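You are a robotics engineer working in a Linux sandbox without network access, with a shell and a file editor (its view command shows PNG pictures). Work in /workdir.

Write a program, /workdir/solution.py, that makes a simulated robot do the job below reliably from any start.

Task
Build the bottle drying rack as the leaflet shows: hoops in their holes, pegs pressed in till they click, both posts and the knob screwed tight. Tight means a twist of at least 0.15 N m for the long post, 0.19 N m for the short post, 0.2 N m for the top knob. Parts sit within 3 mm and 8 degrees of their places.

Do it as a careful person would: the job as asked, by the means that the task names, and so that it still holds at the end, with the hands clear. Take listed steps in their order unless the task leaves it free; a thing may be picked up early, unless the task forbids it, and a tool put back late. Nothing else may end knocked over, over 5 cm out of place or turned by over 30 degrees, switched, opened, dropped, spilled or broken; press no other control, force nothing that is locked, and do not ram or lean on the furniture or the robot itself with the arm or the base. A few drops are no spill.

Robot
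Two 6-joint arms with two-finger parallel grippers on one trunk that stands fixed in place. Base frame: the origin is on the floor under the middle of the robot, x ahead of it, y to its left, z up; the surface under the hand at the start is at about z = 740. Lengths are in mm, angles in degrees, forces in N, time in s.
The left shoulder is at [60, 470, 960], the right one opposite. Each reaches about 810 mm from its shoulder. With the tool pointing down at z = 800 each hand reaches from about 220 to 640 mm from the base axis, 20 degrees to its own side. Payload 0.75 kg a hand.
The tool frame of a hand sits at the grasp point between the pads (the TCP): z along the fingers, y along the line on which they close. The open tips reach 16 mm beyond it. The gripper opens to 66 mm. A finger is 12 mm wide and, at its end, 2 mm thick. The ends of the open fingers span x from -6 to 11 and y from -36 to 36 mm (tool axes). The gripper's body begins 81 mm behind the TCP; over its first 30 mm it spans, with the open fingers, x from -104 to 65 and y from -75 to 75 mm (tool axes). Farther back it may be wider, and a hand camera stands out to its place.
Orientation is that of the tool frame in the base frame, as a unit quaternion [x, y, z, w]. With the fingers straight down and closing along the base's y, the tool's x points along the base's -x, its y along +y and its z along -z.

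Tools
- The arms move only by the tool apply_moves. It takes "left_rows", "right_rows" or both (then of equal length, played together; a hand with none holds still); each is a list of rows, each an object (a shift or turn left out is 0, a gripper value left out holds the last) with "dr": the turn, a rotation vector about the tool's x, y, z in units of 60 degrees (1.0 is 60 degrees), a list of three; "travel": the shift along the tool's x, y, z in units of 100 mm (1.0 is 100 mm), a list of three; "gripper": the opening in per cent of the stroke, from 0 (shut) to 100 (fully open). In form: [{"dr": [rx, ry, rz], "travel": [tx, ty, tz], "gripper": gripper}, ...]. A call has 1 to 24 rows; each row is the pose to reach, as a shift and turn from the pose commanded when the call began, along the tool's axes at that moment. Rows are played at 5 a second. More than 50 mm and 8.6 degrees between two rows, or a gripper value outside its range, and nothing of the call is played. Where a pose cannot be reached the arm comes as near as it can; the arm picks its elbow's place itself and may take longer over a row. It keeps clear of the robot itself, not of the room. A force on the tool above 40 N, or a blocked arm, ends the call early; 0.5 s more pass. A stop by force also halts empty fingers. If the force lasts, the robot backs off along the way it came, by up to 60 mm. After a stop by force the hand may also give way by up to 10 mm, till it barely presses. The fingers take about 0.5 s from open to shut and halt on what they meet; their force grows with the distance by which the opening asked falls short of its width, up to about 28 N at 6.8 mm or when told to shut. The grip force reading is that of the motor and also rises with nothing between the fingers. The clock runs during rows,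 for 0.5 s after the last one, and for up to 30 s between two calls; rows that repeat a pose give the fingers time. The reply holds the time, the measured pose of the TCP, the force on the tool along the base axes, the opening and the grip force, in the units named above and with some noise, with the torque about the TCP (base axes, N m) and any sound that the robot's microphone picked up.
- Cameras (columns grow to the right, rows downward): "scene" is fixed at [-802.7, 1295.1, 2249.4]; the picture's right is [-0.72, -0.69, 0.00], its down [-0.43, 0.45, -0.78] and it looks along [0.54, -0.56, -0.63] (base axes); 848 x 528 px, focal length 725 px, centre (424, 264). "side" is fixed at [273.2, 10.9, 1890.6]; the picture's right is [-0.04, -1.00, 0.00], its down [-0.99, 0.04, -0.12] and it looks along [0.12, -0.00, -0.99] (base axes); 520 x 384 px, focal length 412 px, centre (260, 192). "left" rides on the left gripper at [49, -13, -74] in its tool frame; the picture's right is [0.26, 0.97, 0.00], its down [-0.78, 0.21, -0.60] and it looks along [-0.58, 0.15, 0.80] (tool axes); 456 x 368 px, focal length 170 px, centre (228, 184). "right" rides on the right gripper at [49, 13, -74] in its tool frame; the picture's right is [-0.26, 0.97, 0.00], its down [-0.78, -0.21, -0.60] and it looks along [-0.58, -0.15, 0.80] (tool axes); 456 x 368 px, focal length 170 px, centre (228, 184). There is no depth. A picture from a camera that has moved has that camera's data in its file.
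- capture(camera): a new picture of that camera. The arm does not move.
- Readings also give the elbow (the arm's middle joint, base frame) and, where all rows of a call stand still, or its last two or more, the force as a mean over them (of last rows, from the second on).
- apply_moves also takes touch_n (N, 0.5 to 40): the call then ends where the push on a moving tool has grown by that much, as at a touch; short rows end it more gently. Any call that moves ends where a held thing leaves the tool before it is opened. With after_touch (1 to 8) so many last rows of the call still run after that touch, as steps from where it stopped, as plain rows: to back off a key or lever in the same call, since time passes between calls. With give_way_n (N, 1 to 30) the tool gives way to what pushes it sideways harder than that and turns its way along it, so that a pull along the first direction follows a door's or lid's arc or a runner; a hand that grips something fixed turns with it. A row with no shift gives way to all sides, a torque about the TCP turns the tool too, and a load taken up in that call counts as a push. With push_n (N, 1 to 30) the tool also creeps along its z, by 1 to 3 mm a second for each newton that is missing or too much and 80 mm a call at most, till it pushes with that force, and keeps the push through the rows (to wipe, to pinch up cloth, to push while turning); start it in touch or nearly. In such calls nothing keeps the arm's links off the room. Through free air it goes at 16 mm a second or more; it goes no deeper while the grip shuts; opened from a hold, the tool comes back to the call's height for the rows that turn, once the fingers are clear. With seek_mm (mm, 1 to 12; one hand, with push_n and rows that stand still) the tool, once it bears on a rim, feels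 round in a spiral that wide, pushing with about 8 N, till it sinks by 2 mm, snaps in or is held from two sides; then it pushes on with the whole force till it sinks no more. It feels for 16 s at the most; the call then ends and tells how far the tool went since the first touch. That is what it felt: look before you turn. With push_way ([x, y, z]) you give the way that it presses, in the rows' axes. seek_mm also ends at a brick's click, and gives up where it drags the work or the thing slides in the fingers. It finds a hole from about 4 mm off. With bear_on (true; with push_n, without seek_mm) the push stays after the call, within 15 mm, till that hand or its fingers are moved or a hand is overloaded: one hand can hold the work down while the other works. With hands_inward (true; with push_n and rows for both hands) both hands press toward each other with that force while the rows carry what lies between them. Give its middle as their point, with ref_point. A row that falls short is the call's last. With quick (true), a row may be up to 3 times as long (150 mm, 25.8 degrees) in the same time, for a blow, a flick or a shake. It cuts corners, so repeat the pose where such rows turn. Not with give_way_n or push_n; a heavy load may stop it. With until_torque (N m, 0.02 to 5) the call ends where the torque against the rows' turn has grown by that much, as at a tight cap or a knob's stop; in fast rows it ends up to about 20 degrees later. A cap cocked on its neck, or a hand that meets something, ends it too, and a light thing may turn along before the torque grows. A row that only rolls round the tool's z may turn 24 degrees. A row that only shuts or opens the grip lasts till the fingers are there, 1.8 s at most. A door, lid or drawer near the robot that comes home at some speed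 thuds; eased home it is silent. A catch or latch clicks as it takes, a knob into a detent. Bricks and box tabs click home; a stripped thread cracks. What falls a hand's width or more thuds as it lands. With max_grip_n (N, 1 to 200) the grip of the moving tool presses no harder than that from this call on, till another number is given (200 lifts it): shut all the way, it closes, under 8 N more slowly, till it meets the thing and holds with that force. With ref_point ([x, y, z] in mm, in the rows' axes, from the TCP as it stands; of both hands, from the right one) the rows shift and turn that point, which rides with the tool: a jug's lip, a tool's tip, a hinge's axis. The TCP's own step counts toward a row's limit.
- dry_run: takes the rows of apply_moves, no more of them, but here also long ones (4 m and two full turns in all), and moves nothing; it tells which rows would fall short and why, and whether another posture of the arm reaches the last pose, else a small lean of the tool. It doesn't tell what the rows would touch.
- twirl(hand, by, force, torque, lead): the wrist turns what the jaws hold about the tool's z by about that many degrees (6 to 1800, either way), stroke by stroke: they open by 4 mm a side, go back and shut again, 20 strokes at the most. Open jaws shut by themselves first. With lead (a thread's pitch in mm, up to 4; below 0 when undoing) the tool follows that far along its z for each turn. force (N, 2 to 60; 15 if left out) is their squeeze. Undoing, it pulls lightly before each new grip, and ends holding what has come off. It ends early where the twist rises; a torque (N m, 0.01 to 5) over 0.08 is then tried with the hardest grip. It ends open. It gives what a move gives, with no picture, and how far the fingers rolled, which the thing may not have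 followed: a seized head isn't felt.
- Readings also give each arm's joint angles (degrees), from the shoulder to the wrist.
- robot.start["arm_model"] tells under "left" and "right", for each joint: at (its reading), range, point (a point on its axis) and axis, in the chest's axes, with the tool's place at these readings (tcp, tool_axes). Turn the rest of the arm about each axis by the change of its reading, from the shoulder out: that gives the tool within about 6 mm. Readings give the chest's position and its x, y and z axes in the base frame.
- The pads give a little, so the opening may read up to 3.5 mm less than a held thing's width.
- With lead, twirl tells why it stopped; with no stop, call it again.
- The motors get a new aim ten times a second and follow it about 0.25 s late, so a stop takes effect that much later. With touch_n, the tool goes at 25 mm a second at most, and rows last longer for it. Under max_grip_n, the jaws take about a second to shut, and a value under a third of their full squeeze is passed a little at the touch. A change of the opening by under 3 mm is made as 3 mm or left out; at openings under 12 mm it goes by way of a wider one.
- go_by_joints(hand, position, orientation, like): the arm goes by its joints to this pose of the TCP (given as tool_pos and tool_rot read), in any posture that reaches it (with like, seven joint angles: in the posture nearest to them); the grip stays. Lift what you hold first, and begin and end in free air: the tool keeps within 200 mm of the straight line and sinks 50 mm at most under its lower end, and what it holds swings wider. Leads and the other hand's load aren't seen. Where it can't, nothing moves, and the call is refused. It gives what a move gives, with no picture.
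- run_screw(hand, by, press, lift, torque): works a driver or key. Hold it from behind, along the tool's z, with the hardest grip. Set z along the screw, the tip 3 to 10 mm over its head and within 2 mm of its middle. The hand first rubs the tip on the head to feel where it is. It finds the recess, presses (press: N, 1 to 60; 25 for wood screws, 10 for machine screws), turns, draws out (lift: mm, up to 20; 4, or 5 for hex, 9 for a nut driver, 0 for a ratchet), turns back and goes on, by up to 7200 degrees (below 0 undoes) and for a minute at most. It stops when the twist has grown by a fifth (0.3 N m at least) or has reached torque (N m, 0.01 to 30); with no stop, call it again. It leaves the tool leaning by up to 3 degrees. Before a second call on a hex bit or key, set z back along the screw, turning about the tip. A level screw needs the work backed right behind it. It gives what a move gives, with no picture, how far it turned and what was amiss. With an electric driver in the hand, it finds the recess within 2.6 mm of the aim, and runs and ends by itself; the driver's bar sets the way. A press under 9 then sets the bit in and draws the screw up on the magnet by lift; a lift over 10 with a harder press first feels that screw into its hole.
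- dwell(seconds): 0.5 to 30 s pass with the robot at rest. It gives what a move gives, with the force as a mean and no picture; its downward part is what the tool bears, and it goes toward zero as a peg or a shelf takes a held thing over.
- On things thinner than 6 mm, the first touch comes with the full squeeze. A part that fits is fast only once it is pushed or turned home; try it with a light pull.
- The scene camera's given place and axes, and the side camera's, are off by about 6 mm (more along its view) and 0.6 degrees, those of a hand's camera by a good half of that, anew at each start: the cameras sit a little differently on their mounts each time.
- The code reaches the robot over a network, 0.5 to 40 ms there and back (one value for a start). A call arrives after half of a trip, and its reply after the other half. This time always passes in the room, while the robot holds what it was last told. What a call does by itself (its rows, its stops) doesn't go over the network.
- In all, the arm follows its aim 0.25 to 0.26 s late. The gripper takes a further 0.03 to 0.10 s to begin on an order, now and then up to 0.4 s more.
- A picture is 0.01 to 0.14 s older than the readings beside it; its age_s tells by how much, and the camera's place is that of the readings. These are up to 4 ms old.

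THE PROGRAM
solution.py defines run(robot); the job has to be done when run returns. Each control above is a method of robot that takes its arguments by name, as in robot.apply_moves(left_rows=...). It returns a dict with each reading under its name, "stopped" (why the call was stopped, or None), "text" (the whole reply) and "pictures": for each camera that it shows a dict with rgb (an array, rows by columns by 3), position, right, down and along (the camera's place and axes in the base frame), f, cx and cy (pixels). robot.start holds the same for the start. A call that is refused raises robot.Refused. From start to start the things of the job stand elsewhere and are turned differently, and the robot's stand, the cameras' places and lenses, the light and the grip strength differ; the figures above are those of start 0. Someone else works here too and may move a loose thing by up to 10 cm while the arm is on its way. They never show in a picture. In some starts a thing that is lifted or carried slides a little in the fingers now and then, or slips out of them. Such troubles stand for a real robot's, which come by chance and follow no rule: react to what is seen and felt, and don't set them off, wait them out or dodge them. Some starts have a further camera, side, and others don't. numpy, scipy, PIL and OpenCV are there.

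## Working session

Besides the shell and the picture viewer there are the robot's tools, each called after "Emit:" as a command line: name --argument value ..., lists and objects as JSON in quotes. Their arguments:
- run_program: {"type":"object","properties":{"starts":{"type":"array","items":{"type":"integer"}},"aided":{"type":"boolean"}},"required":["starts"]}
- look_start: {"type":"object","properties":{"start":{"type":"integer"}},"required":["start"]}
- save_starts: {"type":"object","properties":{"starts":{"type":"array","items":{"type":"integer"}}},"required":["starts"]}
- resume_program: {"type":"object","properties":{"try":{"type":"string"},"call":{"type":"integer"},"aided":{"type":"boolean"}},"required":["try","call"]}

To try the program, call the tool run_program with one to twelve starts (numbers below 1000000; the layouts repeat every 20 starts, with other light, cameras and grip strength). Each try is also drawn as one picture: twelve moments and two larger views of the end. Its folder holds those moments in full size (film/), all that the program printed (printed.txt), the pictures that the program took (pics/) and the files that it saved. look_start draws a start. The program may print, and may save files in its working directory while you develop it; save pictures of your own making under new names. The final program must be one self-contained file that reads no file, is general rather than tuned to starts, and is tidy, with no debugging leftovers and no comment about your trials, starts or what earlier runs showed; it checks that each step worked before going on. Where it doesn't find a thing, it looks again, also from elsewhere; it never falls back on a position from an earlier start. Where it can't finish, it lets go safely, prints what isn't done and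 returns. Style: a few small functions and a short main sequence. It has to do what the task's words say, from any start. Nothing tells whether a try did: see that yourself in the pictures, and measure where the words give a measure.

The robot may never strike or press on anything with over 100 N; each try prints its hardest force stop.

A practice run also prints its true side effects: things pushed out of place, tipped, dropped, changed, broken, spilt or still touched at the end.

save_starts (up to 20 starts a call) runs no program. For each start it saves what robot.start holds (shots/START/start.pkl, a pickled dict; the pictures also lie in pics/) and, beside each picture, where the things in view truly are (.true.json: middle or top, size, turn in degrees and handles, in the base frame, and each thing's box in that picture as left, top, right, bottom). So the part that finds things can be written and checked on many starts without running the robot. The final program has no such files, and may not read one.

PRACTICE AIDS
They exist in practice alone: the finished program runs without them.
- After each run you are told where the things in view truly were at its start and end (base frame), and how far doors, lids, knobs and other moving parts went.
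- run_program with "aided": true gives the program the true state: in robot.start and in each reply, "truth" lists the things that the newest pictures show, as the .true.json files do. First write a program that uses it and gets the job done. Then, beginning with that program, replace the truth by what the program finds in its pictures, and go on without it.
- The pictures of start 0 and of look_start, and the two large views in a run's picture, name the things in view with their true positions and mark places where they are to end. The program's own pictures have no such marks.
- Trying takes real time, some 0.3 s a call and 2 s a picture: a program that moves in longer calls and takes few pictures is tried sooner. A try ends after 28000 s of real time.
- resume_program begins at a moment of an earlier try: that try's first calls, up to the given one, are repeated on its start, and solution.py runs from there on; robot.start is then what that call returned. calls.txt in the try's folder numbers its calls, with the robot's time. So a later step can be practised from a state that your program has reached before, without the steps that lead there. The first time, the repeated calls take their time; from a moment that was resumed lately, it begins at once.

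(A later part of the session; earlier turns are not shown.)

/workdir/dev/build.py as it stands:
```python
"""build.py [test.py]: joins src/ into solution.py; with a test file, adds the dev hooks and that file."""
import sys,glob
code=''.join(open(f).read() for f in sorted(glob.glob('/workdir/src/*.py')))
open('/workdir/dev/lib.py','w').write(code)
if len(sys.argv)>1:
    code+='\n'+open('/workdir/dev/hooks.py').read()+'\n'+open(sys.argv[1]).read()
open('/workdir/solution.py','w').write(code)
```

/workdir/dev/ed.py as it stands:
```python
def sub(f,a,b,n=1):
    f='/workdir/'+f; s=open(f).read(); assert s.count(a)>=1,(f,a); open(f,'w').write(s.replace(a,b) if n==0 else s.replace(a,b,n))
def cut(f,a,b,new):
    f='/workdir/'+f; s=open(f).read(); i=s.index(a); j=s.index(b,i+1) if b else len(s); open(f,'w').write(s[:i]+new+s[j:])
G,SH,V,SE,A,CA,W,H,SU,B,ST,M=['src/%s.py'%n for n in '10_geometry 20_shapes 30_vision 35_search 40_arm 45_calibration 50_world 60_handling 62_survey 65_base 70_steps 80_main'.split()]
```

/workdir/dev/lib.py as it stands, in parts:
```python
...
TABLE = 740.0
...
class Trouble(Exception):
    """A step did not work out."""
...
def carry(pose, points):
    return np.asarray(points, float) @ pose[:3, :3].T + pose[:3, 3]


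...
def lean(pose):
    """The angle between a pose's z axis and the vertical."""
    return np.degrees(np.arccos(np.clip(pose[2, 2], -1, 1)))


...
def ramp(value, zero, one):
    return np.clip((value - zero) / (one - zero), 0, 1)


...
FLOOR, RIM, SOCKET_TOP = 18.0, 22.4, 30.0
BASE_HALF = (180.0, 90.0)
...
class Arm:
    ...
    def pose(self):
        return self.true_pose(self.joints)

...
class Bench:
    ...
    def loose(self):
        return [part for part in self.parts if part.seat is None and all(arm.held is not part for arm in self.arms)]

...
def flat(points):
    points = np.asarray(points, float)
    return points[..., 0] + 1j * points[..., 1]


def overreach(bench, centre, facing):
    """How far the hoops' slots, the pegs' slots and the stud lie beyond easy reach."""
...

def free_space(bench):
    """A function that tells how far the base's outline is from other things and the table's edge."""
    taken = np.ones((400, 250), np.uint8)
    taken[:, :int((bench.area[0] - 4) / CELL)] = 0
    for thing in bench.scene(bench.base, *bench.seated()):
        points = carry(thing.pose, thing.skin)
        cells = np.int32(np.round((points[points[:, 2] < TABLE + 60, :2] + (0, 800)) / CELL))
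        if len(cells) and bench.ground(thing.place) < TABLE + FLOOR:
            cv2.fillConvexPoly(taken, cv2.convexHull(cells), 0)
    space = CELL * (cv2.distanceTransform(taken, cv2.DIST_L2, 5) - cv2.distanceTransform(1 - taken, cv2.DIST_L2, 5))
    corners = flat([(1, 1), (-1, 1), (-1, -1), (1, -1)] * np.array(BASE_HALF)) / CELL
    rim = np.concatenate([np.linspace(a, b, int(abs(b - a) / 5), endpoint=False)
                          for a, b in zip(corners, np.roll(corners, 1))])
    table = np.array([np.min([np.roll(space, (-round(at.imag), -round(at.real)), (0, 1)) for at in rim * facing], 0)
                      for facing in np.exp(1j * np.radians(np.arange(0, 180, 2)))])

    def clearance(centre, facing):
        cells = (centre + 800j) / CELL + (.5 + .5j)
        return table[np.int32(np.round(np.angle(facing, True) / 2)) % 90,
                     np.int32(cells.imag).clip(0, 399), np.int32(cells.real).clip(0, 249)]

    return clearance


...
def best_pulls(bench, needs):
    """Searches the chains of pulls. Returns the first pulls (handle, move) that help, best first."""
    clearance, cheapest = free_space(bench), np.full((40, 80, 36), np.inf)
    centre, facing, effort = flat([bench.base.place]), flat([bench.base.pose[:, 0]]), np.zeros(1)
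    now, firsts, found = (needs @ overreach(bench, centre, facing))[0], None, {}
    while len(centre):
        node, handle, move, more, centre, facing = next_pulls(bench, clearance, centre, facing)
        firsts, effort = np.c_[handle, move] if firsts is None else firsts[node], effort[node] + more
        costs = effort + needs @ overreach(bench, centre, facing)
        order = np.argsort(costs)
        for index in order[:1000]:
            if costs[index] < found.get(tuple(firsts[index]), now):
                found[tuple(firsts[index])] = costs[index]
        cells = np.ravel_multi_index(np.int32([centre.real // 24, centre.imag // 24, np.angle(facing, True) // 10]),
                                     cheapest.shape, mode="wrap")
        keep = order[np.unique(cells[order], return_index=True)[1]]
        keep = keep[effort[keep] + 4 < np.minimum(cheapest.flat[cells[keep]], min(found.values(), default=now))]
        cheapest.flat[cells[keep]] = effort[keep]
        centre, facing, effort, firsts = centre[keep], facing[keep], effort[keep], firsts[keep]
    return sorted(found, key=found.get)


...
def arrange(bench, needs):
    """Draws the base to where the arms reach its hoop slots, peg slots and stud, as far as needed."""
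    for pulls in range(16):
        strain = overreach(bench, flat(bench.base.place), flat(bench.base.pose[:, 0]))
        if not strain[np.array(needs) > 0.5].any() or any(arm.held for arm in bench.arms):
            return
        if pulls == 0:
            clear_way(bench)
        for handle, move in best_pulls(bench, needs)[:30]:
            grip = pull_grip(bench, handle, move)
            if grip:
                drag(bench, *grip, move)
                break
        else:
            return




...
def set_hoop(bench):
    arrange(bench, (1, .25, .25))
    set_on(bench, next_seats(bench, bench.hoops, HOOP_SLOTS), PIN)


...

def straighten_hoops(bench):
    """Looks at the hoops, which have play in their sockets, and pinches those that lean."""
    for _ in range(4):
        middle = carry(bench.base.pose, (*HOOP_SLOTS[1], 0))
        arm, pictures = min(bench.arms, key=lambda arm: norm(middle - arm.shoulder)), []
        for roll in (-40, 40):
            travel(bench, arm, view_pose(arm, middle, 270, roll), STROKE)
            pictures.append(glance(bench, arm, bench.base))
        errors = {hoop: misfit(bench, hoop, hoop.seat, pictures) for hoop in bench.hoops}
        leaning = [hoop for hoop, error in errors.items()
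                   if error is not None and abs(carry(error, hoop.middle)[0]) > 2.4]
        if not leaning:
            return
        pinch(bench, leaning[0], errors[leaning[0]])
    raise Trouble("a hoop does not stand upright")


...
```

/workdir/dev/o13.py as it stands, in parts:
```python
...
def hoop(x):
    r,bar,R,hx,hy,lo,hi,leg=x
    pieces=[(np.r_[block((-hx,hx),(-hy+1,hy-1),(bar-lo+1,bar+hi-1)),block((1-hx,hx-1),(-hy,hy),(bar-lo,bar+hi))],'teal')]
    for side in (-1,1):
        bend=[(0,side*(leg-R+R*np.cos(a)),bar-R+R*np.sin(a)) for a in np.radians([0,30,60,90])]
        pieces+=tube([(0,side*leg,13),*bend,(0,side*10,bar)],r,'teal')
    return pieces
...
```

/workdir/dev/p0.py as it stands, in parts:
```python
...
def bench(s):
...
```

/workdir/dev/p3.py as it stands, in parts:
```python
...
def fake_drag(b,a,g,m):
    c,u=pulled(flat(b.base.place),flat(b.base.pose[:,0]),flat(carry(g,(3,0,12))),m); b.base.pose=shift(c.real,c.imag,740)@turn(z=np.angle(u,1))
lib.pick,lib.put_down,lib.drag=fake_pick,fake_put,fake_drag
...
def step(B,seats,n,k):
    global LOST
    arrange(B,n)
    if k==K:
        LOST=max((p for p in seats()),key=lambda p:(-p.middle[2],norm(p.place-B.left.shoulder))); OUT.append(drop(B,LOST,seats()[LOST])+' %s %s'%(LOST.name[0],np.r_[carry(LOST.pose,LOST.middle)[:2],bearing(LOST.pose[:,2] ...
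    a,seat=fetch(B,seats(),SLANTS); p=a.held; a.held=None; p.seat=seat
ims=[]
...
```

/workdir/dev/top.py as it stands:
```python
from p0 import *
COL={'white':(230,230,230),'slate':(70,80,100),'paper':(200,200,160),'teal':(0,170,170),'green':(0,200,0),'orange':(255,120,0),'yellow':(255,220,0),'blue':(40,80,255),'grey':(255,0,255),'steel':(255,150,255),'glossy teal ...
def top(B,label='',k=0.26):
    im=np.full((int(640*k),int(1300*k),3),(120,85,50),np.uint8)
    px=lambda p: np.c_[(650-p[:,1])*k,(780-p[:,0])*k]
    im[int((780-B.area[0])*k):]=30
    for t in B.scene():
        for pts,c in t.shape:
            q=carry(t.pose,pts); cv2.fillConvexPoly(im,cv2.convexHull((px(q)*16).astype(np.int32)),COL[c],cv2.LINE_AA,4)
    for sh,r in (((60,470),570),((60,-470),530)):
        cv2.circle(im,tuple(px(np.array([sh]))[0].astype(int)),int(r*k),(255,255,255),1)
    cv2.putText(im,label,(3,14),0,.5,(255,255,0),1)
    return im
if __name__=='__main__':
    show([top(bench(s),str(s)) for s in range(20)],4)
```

```bash
cd /workdir; cat > dev/e.py <<'E'
from ed import *
sub(B,'''def free_space(bench):''','''def hindrance(bench, centre, facing):
    """How much the base crowds parts that lie beside it, or stands askew for setting a fallen hoop."""
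    total = np.zeros(np.shape(centre))
    for part in bench.loose():
        if part.pose is not None and lean(part.pose) > 45:
            middle = carry(part.pose, part.middle)
            spot = (flat(middle) - centre) / facing
            if middle[2] < TABLE + FLOOR:
                total += 80 * ramp(np.maximum(abs(spot.real) - BASE_HALF[0], abs(spot.imag) - BASE_HALF[1]), 50, -10)
            if part in bench.hoops:
                total += 80 * ramp(abs(facing.real), .72, 1)
    return total


def free_space(bench):''')
sub(B,"    now, firsts, found = (needs @ overreach(bench, centre, facing))[0], None, {}\n",
"    now, firsts, found = (needs @ overreach(bench, centre, facing) + hindrance(bench, centre, facing))[0], None, {}\n")
sub(B,"        costs = effort + needs @ overreach(bench, centre, facing)\n","        costs = effort + needs @ overreach(bench, centre, facing) + hindrance(bench, centre, facing)\n")
cut(B,"        strain = overreach(bench, flat(bench.base.place)","            return\n        if pulls",'''        pose = flat(bench.base.place), flat(bench.base.pose[:, 0])
        strain = overreach(bench, *pose) @ np.round(needs) + hindrance(bench, *pose)
        if not strain or any(arm.held for arm in bench.arms):
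''')
cut(ST,"def straighten_hoops(bench):","        middle = carry(",'''def straighten_hoops(bench):
    """Looks at the hoops, which have play in their sockets, and pinches those that lean."""
    while any(hoop.seat is None for hoop in bench.hoops):
        set_hoop(bench)
    for _ in range(4):
''')
cut(ST,"        leaning = [hoop for hoop","        if not leaning:",'''        for hoop, error in errors.items():
            if error is None:
                hoop.seat = None
                raise Trouble("a hoop has left its sockets")
        leaning = [hoop for hoop, error in errors.items() if abs(carry(error, hoop.middle)[0]) > 2.4]
''')
E
(cd dev; python3 e.py); python3 dev/build.py dev/t0.py; cd dev; sed -i 's/    a,seat=fetch(B,seats(),SLANTS)/    if k==K: arrange(B,n)\n    a,seat=fetch(B,seats(),SLANTS)/; s/b.base.pose=shift(c.real,c.imag,740)@turn(z=np.angle(u,1))/b.base.pose=shift(c.real,c.imag,740)@turn(z=np.angle(u,1)); LOST is None or OUT.append("D")/' p3.py; (timeout 560 python3 p3.py 0 30 > /tmp/a.txt 2>&1 &  timeout 560 python3 p3.py 30 30 > /tmp/b.txt 2>&1; wait); cat /tmp/a.txt /tmp/b.txt
```

```text
 0 k7 z5 g [520. 246.  10.] Lg90/95 >LY Lg48/94 2s
 1 k4 z5 o [425. 322. -90.] Lo55/79 4s
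 2 k7 z0 g [ 549.  180. -153.] Lg70/39 >LY Lg48/98 9s
 3 k7 z5 g [397. 199. -96.] Lg100/131 >LY Lg48/135 15s
 4 k6 z5 g [362. 276. -11.] D Lg55/97 2s
 5 k6 z18 g [365.  66. -72.] Rg55/134 5s
 6 k4 z5 o [ 338.  257. -117.] Lo48/80 1s
 7 k8 z5 g [479. 257. -73.] Lg55/70 2s
 8 k6 z0 g [592.  26.  32.] TROUBLE no green peg i 92s
 9 k3 z5 o [ 363.  194. -102.] D Lo55/57 4s
10 k6 z5 g [ 422.  223. -175.] Lg110/66 >LY Lg55/131 5s
11 k1 z5 h [312. 319. 127.] Lh100/24s >LY Lh48/46 1s
12 k5 z5 o [353. 434. 169.] Lo100/76 >LY Lo48/76 3s
13 k8 z0 g [543. 195.  28.] TROUBLE no green peg i 14s
14 k1 z0 h [ 330.  142. -129.] Lh90/45s >LY Lh48/46 22s
15 k8 z5 g [535. 438. 165.] Lg55/134 2s
16 k4 z5 o [ 512.  291. -136.] Lo55/79 5s
17 k6 z0 g [ 451.  133. -175.] Lg100/131 >LY Lg55/97 6s
18 k8 z5 g [434. 323. -28.] Lg48/94 1s
19 k5 z5 o [477. 241. 112.] Lo110/33 >LY Lo48/80 20s
20 k8 z5 g [ 481.  290. -110.] Lg55/42 1s
21 k2 z5 h [472. 458.  80.] Lh90/45s >LY Lh55/46 1s
22 k6 z5 g [433. 175. 140.] D D Lg55/134 4s
23 k0 z0 h [ 335.  118. -165.] Lh100/44s >LY Lh48/46 2s
24 k3 z18 o [317.  96. 164.] Lo90/77 >LY Lo48/76 2s
25 k4 z5 o [415. 162.   1.] D D Lo120/74 >LY Lo48/76 11s
26 k7 z5 g [ 473.  215. -162.] D D D D D D D D D D D D D D D D Lg55/97 52s
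27 k0 z0 h [331. 100. 106.] Lh90/45s >LY Lh48/46 1s
28 k5 z5 o [474. 244. -24.] Lo110/33 >LY Lo55/76 9s
29 k8 z5 g [535. 299. -20.] Lg90/132 >LY Lg48/135 6s
30 k0 z0 h [252. 165. -78.] Lh70/45s >LY Lh48/46 1s
31 k4 z5 o [ 415.  355. -116.] Lo55/35 30s
32 k7 z5 g [ 444.  253. -113.] Lg55/42 3s
33 k7 z5 g [517. 269. 144.] Lg90/68 >LY Lg55/134 5s
34 k0 z0 h [363. 217. 140.] Lh90/25s >LY Lh48/46 16s
35 k0 z18 h [418. -31.  28.] Lh100/44s >LY Lh48/46 3s
36 k3 z5 o [ 498.  228. -123.] Lo55/56 4s
37 k1 z0 h [234. 131. 115.] Lh100/24s >LY Lh48/46 0s
38 k2 z5 h [320. 339. -95.] Lh60/47s >LY Lh48/46 1s
39 k8 z5 g [ 529.  242. -151.] Lg55/134 5s
40 k5 z5 o [ 416.  306. -111.] Lo55/35 1s
41 k5 z5 o [411. 344. -54.] Lo55/78 4s
42 k0 z5 h [361. 196. -87.] Lh60/47s >LY Lh48/46 1s
43 k4 z5 o [ 410.  235. -149.] Lo55/57 9s
44 k6 z0 g [471. 259.  -8.] Lg90/132 >LY Lg48/94 2s
45 k8 z5 g [513. 217. 147.] Lg55/134 4s
46 k4 z5 o [449. 339. -24.] Lo90/33 >LY Lo55/57 7s
47 k0 z0 h [ 319.  126. -175.] Lh90/25s >LY Lh48/46 1s
48 k1 z0 h [400.  75.  90.] Lh70/45s >LY Lh80/45s >LY Lh80/45s >LY Lh80/45s >LY Lh70/45s >LY Lh90/45s >LY Lh90/45s >LY TROUBLE no hoop is to  8s
49 k0 z0 h [ 336.  137. -177.] Lh80/45 >LY Lh55/46 2s
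50 k7 z5 g [503. 273. 145.] Lg120/92 >LY Lg48/94 4s
51 k3 z5 o [342. 382. 152.] Lo100/54 >LY Lo48/76 3s
52 k8 z5 g [475. 364. 179.] Lg55/97 2s
53 k6 z5 g [352. 204. 176.] Lg55/97 1s
54 k2 z5 h [380. 307. -27.] Lh90/45 >LY Lh55/46 31s
55 k8 z5 g [481. 329. 177.] Lg48/135 2s
56 k3 z5 o [409. 289. 126.] Lo48/76 4s
57 k0 z0 h [259.  84. -18.] Lh70/45s >LY Lh48/46 0s
58 k4 z5 o [ 448.  344. -170.] Lo55/79 1s
59 k7 z5 g [480. 283.  88.] Lg110/132 >LY Lg55/134 9s
```

```bash
cd /workdir; wc -l src/*; ls runs | tail -5
```

```text
   94 src/10_geometry.py
  154 src/20_shapes.py
  224 src/30_vision.py
   67 src/35_search.py
  168 src/40_arm.py
   88 src/45_calibration.py
  170 src/50_world.py
  278 src/60_handling.py
   84 src/62_survey.py
  183 src/65_base.py
  250 src/70_steps.py
   82 src/80_main.py
 1842 total
023_start206
023_start207
023_start208
023_start209
024_start205
```

```bash
cd /workdir; cat src/65_base* src/80_main*
```

```text
# ------------------------------------------------------------------ drawing the base within reach
# Places on the table are complex numbers here; the base's pose is (centre, facing).

PIVOT = 175.0  # the radius of gyration of the base's friction
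CELL = 4.0
HANDLE_ROOM = 32.0


def flat(points):
    points = np.asarray(points, float)
    return points[..., 0] + 1j * points[..., 1]


def overreach(bench, centre, facing):
    """How far the hoops' slots, the pegs' slots and the stud lie beyond easy reach."""
    def distance(arm, place):
        return abs(centre + facing * place - flat(arm.shoulder))

    hoops = [np.minimum(*(distance(bench.left, flat(slot) + tilt) for tilt in (60j, -60j))) - 570
             for slot in HOOP_SLOTS]
    pegs = [distance(bench.left, flat(slot)) - 635 for slots in PEG_SLOTS.values() for slot in slots]
    return np.maximum([np.max(hoops, 0), np.max(pegs, 0), 2 * (distance(bench.right, flat(STUD)) - 525)], 0)


def hindrance(bench, centre, facing):
    """How much the base crowds parts that lie beside it, or stands askew for setting a fallen hoop."""
    total = np.zeros(np.shape(centre))
    for part in bench.loose():
        if part.pose is not None and lean(part.pose) > 45:
            middle = carry(part.pose, part.middle)
            spot = (flat(middle) - centre) / facing
            if middle[2] < TABLE + FLOOR:
                total += 80 * ramp(np.maximum(abs(spot.real) - BASE_HALF[0], abs(spot.imag) - BASE_HALF[1]), 50, -10)
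            if part in bench.hoops:
                total += 80 * ramp(abs(facing.real), .72, 1)
    return total


def free_space(bench):
    """A function that tells how far the base's outline is from other things and the table's edge."""
    taken = np.ones((400, 250), np.uint8)
    taken[:, :int((bench.area[0] - 4) / CELL)] = 0
    for thing in bench.scene(bench.base, *bench.seated()):
        points = carry(thing.pose, thing.skin)
        cells = np.int32(np.round((points[points[:, 2] < TABLE + 60, :2] + (0, 800)) / CELL))
        if len(cells) and bench.ground(thing.place) < TABLE + FLOOR:
            cv2.fillConvexPoly(taken, cv2.convexHull(cells), 0)
    space = CELL * (cv2.distanceTransform(taken, cv2.DIST_L2, 5) - cv2.distanceTransform(1 - taken, cv2.DIST_L2, 5))
    corners = flat([(1, 1), (-1, 1), (-1, -1), (1, -1)] * np.array(BASE_HALF)) / CELL
    rim = np.concatenate([np.linspace(a, b, int(abs(b - a) / 5), endpoint=False)
                          for a, b in zip(corners, np.roll(corners, 1))])
    table = np.array([np.min([np.roll(space, (-round(at.imag), -round(at.real)), (0, 1)) for at in rim * facing], 0)
                      for facing in np.exp(1j * np.radians(np.arange(0, 180, 2)))])

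    def clearance(centre, facing):
        cells = (centre + 800j) / CELL + (.5 + .5j)
        return table[np.int32(np.round(np.angle(facing, True) / 2)) % 90,
                     np.int32(cells.imag).clip(0, 399), np.int32(cells.real).clip(0, 249)]

    return clearance


def pulled(centre, facing, handle, move):
    """The base's pose after a point of it has been drawn along a straight line."""
    angle = np.angle(facing * handle / move)
    swung = 2 * np.arctan(np.tan(angle / 2) * np.exp(-abs(move * handle) / (PIVOT ** 2 + abs(handle) ** 2)))
    after = facing * np.exp(1j * (swung - angle))
    return centre + move + (facing - after) * handle, after


def free_handles(bench):
    """The empty sockets and the stud or, once all are filled, the sockets of the short pegs."""
    places = [(x, y + 25) for x, y in HOOP_SLOTS[::2]] + [*PEG_SLOTS["orange"], *PEG_SLOTS["green"], STUD]
    seats = [part.seat[:2, 3] for part in bench.seated()]
    return flat([place for place in places if all(norm(seat - place) > 30 for seat in seats)] or PEG_SLOTS["orange"])


def next_pulls(bench, clearance, centre, facing):
    """All the pulls from these poses: (pose's index, handle, move, effort, centre, facing)."""
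    handles = free_handles(bench)[:, None, None]
    moves = np.exp(1j * np.radians(np.arange(0, 360, 15)))[:, None] * np.arange(14, 170, 14)
    centre, facing = centre[:, None, None, None], facing[:, None, None, None]
    before, start = clearance(centre, facing), centre + facing * handles
    reach = np.min([np.maximum(abs(start - flat(arm.shoulder)), abs(start + moves - flat(arm.shoulder)))
                    for arm in bench.arms], 0)
    centre, facing = pulled(centre, facing, handles, moves)
    room = np.minimum.accumulate(clearance(centre, facing), axis=-1)
    effort = 4 + abs(moves) / 100 + 0.4 * np.maximum(20 - room, 0) + np.maximum(reach - 620, 0) / 10
    chosen = node, handle, way, length = np.nonzero((room >= np.minimum(before - 1, 6)) & (reach < 660))
    return node, handles[handle, 0, 0], moves[way, length], effort[chosen], centre[chosen], facing[chosen]


def best_pulls(bench, needs):
    """Searches the chains of pulls. Returns the first pulls (handle, move) that help, best first."""
    clearance, cheapest = free_space(bench), np.full((40, 80, 36), np.inf)
    centre, facing, effort = flat([bench.base.place]), flat([bench.base.pose[:, 0]]), np.zeros(1)
    now, firsts, found = (needs @ overreach(bench, centre, facing) + hindrance(bench, centre, facing))[0], None, {}
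    while len(centre):
        node, handle, move, more, centre, facing = next_pulls(bench, clearance, centre, facing)
        firsts, effort = np.c_[handle, move] if firsts is None else firsts[node], effort[node] + more
        costs = effort + needs @ overreach(bench, centre, facing) + hindrance(bench, centre, facing)
        order = np.argsort(costs)
        for index in order[:1000]:
            if costs[index] < found.get(tuple(firsts[index]), now):
                found[tuple(firsts[index])] = costs[index]
        cells = np.ravel_multi_index(np.int32([centre.real // 24, centre.imag // 24, np.angle(facing, True) // 10]),
                                     cheapest.shape, mode="wrap")
        keep = order[np.unique(cells[order], return_index=True)[1]]
        keep = keep[effort[keep] + 4 < np.minimum(cheapest.flat[cells[keep]], min(found.values(), default=now))]
        cheapest.flat[cells[keep]] = effort[keep]
        centre, facing, effort, firsts = centre[keep], facing[keep], effort[keep], firsts[keep]
    return sorted(found, key=found.get)


def pull_grip(bench, handle, move):
    """The arm and the pose in the base's axes in which it can best make a pull, or None."""
    base, options = bench.base, []
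    spot = shift(handle.real, handle.imag, FLOOR + 7)
    for arm, heading, tilt, flip in itertools.product(bench.arms, range(0, 360, 15),
                                                      (0, 12, 24, 36), (0, 180)):
        grasp = spot @ downward(heading, tilt, flip) @ shift(-3, 0, -12)
        hand = base.pose @ grasp
        ends = [hand, shift(move.real, move.imag) @ hand]
        if (tilt or not flip) and all(arm.reaches(end, 5) and arm.reaches(end @ shift(z=-CLEAR), 2) for end in ends):
            across = abs(np.sin(np.angle(flat(hand[:, 1]) / move)))
            options.append((max(awkwardness(arm, end) for end in ends) + tilt / 15 + 2 * across, arm, grasp))
    after = pulled(flat(base.place), flat(base.pose[:, 0]), handle, move)[1] / flat(base.pose[:, 0])
    swung = base.pose @ spot @ turn(z=-np.angle(after, True)) @ inv(spot)
    points = np.concatenate([base.skin, *(carry(part.seat, part.skin) for part in bench.seated())])
    points = carry(base.pose, points[(norm(points - spot[:3, 3], axis=1) > 14) & (points[:, 2] > RIM + 1)])
    own, others = cKDTree(points), bench.obstacles(base, *bench.seated())
    for _, arm, grasp in sorted(options, key=lambda option: option[0])[:40]:
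        hands = way_in(base.pose @ grasp)
        if (gap(own, hands + [swung @ grasp], hand_skin(HANDLE_ROOM)) > 7 and
                gap(others, [shift(step.real, step.imag) @ hands[0] for step in np.linspace(0, move, 5)],
                    hand_skin(HANDLE_ROOM)) > 12):
            return arm, grasp
    return None


def view_base(bench, arm, roll=0.0):
    travel(bench, arm, view_pose(arm, bench.base.place, 270, roll))
    locate_base(bench, [arm.look()])


def drag(bench, arm, grasp, move):
    """Takes the base by a socket or the stud and draws it along."""
    base = bench.base
    approach(bench, arm, base, grasp, HANDLE_ROOM)
    arm.grip(0)
    if not 4 < arm.opening < 21:
        raise Moved(base)
    start, handle = arm.pose, flat(carry(grasp, (3, 0, 12)))
    goal = shift(move.real, move.imag) @ start
    arm.play(line(start, goal, 7))
    lag = flat(goal[:, 3] - arm.pose[:, 3])
    arm.play(line(goal, shift(lag.real, lag.imag) @ goal, 7))
    centre, facing = pulled(flat(base.place), flat(base.pose[:, 0]), handle, flat(arm.pose[:, 3] - start[:, 3]))
    base.pose = shift(centre.real, centre.imag, TABLE) @ turn(z=np.angle(facing, True))
    let_go(arm)
    view_base(bench, arm)


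def arrange(bench, needs):
    """Draws the base to where the arms reach its hoop slots, peg slots and stud, as far as needed."""
    for pulls in range(16):
        pose = flat(bench.base.place), flat(bench.base.pose[:, 0])
        strain = overreach(bench, *pose) @ np.round(needs) + hindrance(bench, *pose)
        if not strain or any(arm.held for arm in bench.arms):
            return
        if pulls == 0:
            clear_way(bench)
        for handle, move in best_pulls(bench, needs)[:30]:
            grip = pull_grip(bench, handle, move)
            if grip:
                drag(bench, *grip, move)
                break
        else:
            return




# ------------------------------------------------------------------ the job

ATTEMPTS = 6


def back_off(bench, arm):
    """Gets a hand clear of the work. It keeps a loose part that it still holds."""
    if arm.held and arm.held.seat is None and arm.holds(arm.width):
        arm.relax()
        arm.glide(raised(arm, arm.pose, arm.pose[2, 3] + 30), pace=7)
    elif arm.held or arm.pose[2, 3] < TABLE + 245:
        let_go(arm)
    park(bench, arm)


def recover(bench, attempt):
    """Takes stock after a mishap. A part in hand gets a second try before it is laid down."""
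    for arm in sorted(bench.arms, key=lambda arm: arm.pose[2, 3]):
        back_off(bench, arm)
    for arm in bench.arms:
        if arm.held:
            view_base(bench, arm, ELSEWHERE[attempt % len(ELSEWHERE)][3])
            if attempt % 3:
                return
            lay_down(bench, arm)
            park(bench, arm)
    look_round(bench, attempt - 1)


def persist(bench, step, *details):
    """Does a step, and does it again after each mishap."""
    for arm in bench.arms:
        arm.mishaps.clear()
    for attempt in range(ATTEMPTS):
        try:
            if attempt and bench.area:
                recover(bench, attempt)
            return step(bench, *details)
        except Trouble as trouble:
            print(f"{step.__name__}: {trouble}")
            for arm in bench.arms:
                arm.mishaps.append(arm.joints)
    raise Trouble(f"{step.__name__} failed {ATTEMPTS} times")


def stand_down(bench, arm):
    """Leaves a hand empty and clear of the rack."""
    for _ in range(ATTEMPTS):
        try:
            back_off(bench, arm)
            if not arm.held:
                return
            lay_down(bench, arm)
        except Trouble as trouble:
            print(f"stand_down: {trouble}")


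def build(bench):
    persist(bench, survey)
    persist(bench, count_parts)
    for _ in HOOP_SLOTS:
        persist(bench, set_hoop)
    persist(bench, straighten_hoops)
    for _ in itertools.chain(*PEG_SLOTS.values()):
        persist(bench, press_peg)
    for post, crown in zip(bench.posts, bench.crowns):
        persist(bench, screw_on, post)
        persist(bench, set_crown, crown)
    persist(bench, screw_on, bench.knob)
    persist(bench, straighten_hoops)


def run(robot):
    bench = Bench(robot)
    try:
        build(bench)
    except Trouble as trouble:
        print(f"Not done: {trouble}. Not in place: {[part for part in bench.parts if part.seat is None]}")
    for arm in sorted(bench.arms, key=lambda arm: arm.pose[2, 3]):
        stand_down(bench, arm)
```

```bash
cd /workdir; cat dev/p3.py; cat dev/p2.py | head -60; nproc
```

```text
"""dry run of the planner with a random lying peg/hoop: p3.py seed n"""
from top import *
import lib
def fake_pick(b,a,p,g):
    a.held,a.grasp=p,g; OUT.append('%s%s%.0f/%d'%(a.name[0].upper(),p.name[0],180-lean(g),carry(g,(0,0,10))[2])+'s'*int(abs(g[1,3])>20)) if p is LOST else None
def fake_put(b,a,pose):
    a.held.pose=pose; OUT.append('>%s'%('up' if lean(pose)<5 else 'LY')) if a.held is LOST else None; a.held=None
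def fake_drag(b,a,g,m):
    c,u=pulled(flat(b.base.place),flat(b.base.pose[:,0]),flat(carry(g,(3,0,12))),m); b.base.pose=shift(c.real,c.imag,740)@turn(z=np.angle(u,1)); LOST is None or OUT.append("D")
lib.pick,lib.put_down,lib.drag=fake_pick,fake_put,fake_drag
lib.travel=lambda *a,**k:None
def drop(B,p,seat):
    a=p.place[:2]; b=(B.base.pose@seat)[:2,3]
    for _ in range(999):
        c=a+(b-a)*rng.uniform(0,.7)+rng.normal(0,45,2); z=B.ground(np.r_[c,0])
        pose=shift(*c,z+p.rest+.5)@turn(z=rng.uniform(0,360))@shift(-p.middle[2])@turn(y=90); pts=carry(pose,p.skin)
        if pts[:,0].min()>B.area[0] and B.obstacles(p,over=z).query(pts)[0].min()>2.5 and min(B.ground(q) for q in pts[::40])>z-10 and max(B.ground(q) for q in pts[::40])<z+6: p.pose=pose; return 'z%d'%(z-740)
def step(B,seats,n,k):
    global LOST
    arrange(B,n)
    if k==K:
        LOST=max((p for p in seats()),key=lambda p:(-p.middle[2],norm(p.place-B.left.shoulder))); OUT.append(drop(B,LOST,seats()[LOST])+' %s %s'%(LOST.name[0],np.r_[carry(LOST.pose,LOST.middle)[:2],bearing(LOST.pose[:,2])].round()))
    if k==K: arrange(B,n)
    a,seat=fetch(B,seats(),SLANTS); p=a.held; a.held=None; p.seat=seat
ims=[]
for seed in range(int(sys.argv[1]),int(sys.argv[1])+int(sys.argv[2])):
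    rng=np.random.default_rng(seed); s=seed%20; K=rng.integers(9); LOST=None
    f=f'cache/arr{s}.pkl'; B=bench(s); B.insert.pose=B.insert.pose@turn(z=180*(B.insert.pose[1,0]>0)); OUT=[]; t0=time.time(); k=0
    if not os.path.exists(f): arrange(B,(1,.25,.25)); pickle.dump([t.pose for t in (B.base,*B.parts)],open(f,'wb'))
    for t,p in zip((B.base,*B.parts),pickle.load(open(f,'rb'))): t.pose=p
    try:
        for k in range(9):
            if LOST is None or LOST.seat is None:
                if k<3: step(B,lambda:next_seats(B,B.hoops,HOOP_SLOTS),(1,.25,.25),k)
                else: step(B,lambda:next_seats(B,B.pegs['orange'],PEG_SLOTS['orange'])|next_seats(B,B.pegs['green'],PEG_SLOTS['green']),(0,1,.7),k)
    except Trouble as e: OUT.append('TROUBLE '+str(e)[:14]); ims.append(top(B,str(seed),.4))
    print('%2d k%d'%(seed,K),' '.join(OUT),'%ds'%(time.time()-t0),flush=True)
if ims: show(ims,3,'p%s'%sys.argv[1])
"""dry run of the planner: no robot"""
from top import *
import lib
def fake_pick(b,a,p,g):
    a.held,a.grasp=p,g; OUT.append('%s%.0f%s'%(p.name[0],180-lean(g),'f' if g[1,1]<-.5 or g[0,1]>.5 else '')+('/%d'%g[2,3] if 'green' in p.name or 'short' in p.name else ''))
def fake_put(b,a,pose):
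    a.held.pose=pose; a.held=None; OUT.append('>%s'%('up' if lean(pose)<5 else 'LY'))
def fake_drag(b,a,g,m):
    c,u=pulled(flat(b.base.place),flat(b.base.pose[:,0]),flat(carry(g,(3,0,12))),m); b.base.pose=shift(c.real,c.imag,740)@turn(z=np.angle(u,1)); OUT.append('d%s%.0f'%(a.name[0],180-lean(g)))
lib.pick,lib.put_down,lib.drag=fake_pick,fake_put,fake_drag
lib.travel=lambda *a,**k:None
def step(B,seats,tilts,n):
    arrange(B,n); o=str(overreach(B,flat(B.base.place),flat(B.base.pose[:,0])).round().astype(int))
    if o!=getattr(B,'o',0): OUT.append(o); B.o=o
    a,seat=fetch(B,seats(),tilts); p=a.held; a.held=None; p.seat=seat
ims=[]
for s in map(int,sys.argv[1:]):
    B=bench(s); B.insert.pose=B.insert.pose@turn(z=180*(B.insert.pose[1,0]>0)); OUT=[]; t0=time.time()
    try:
        for slot in HOOP_SLOTS: step(B,lambda:next_seats(B,B.hoops,HOOP_SLOTS),SLANTS,(1,.25,.25))
        for c in PEG_SLOTS:
            for slot in PEG_SLOTS[c]: step(B,lambda:next_seats(B,B.pegs[c],PEG_SLOTS[c]),SLANTS,(0,1,.7))
        for p,t in ((B.posts[0],(0,)),(B.crowns[0],SLANTS),(B.posts[1],(0,)),(B.crowns[1],SLANTS),(B.knob,(0,))): step(B,lambda:{p:B.tower_seat()},t,(0,0,1))
    except Trouble as e: OUT.append('TROUBLE '+str(e))
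    print('%2d'%s,' '.join(OUT),'%ds'%(time.time()-t0),flush=True); ims.append(top(B,str(s)))
show(ims,4,'p%s'%sys.argv[1])
2
```

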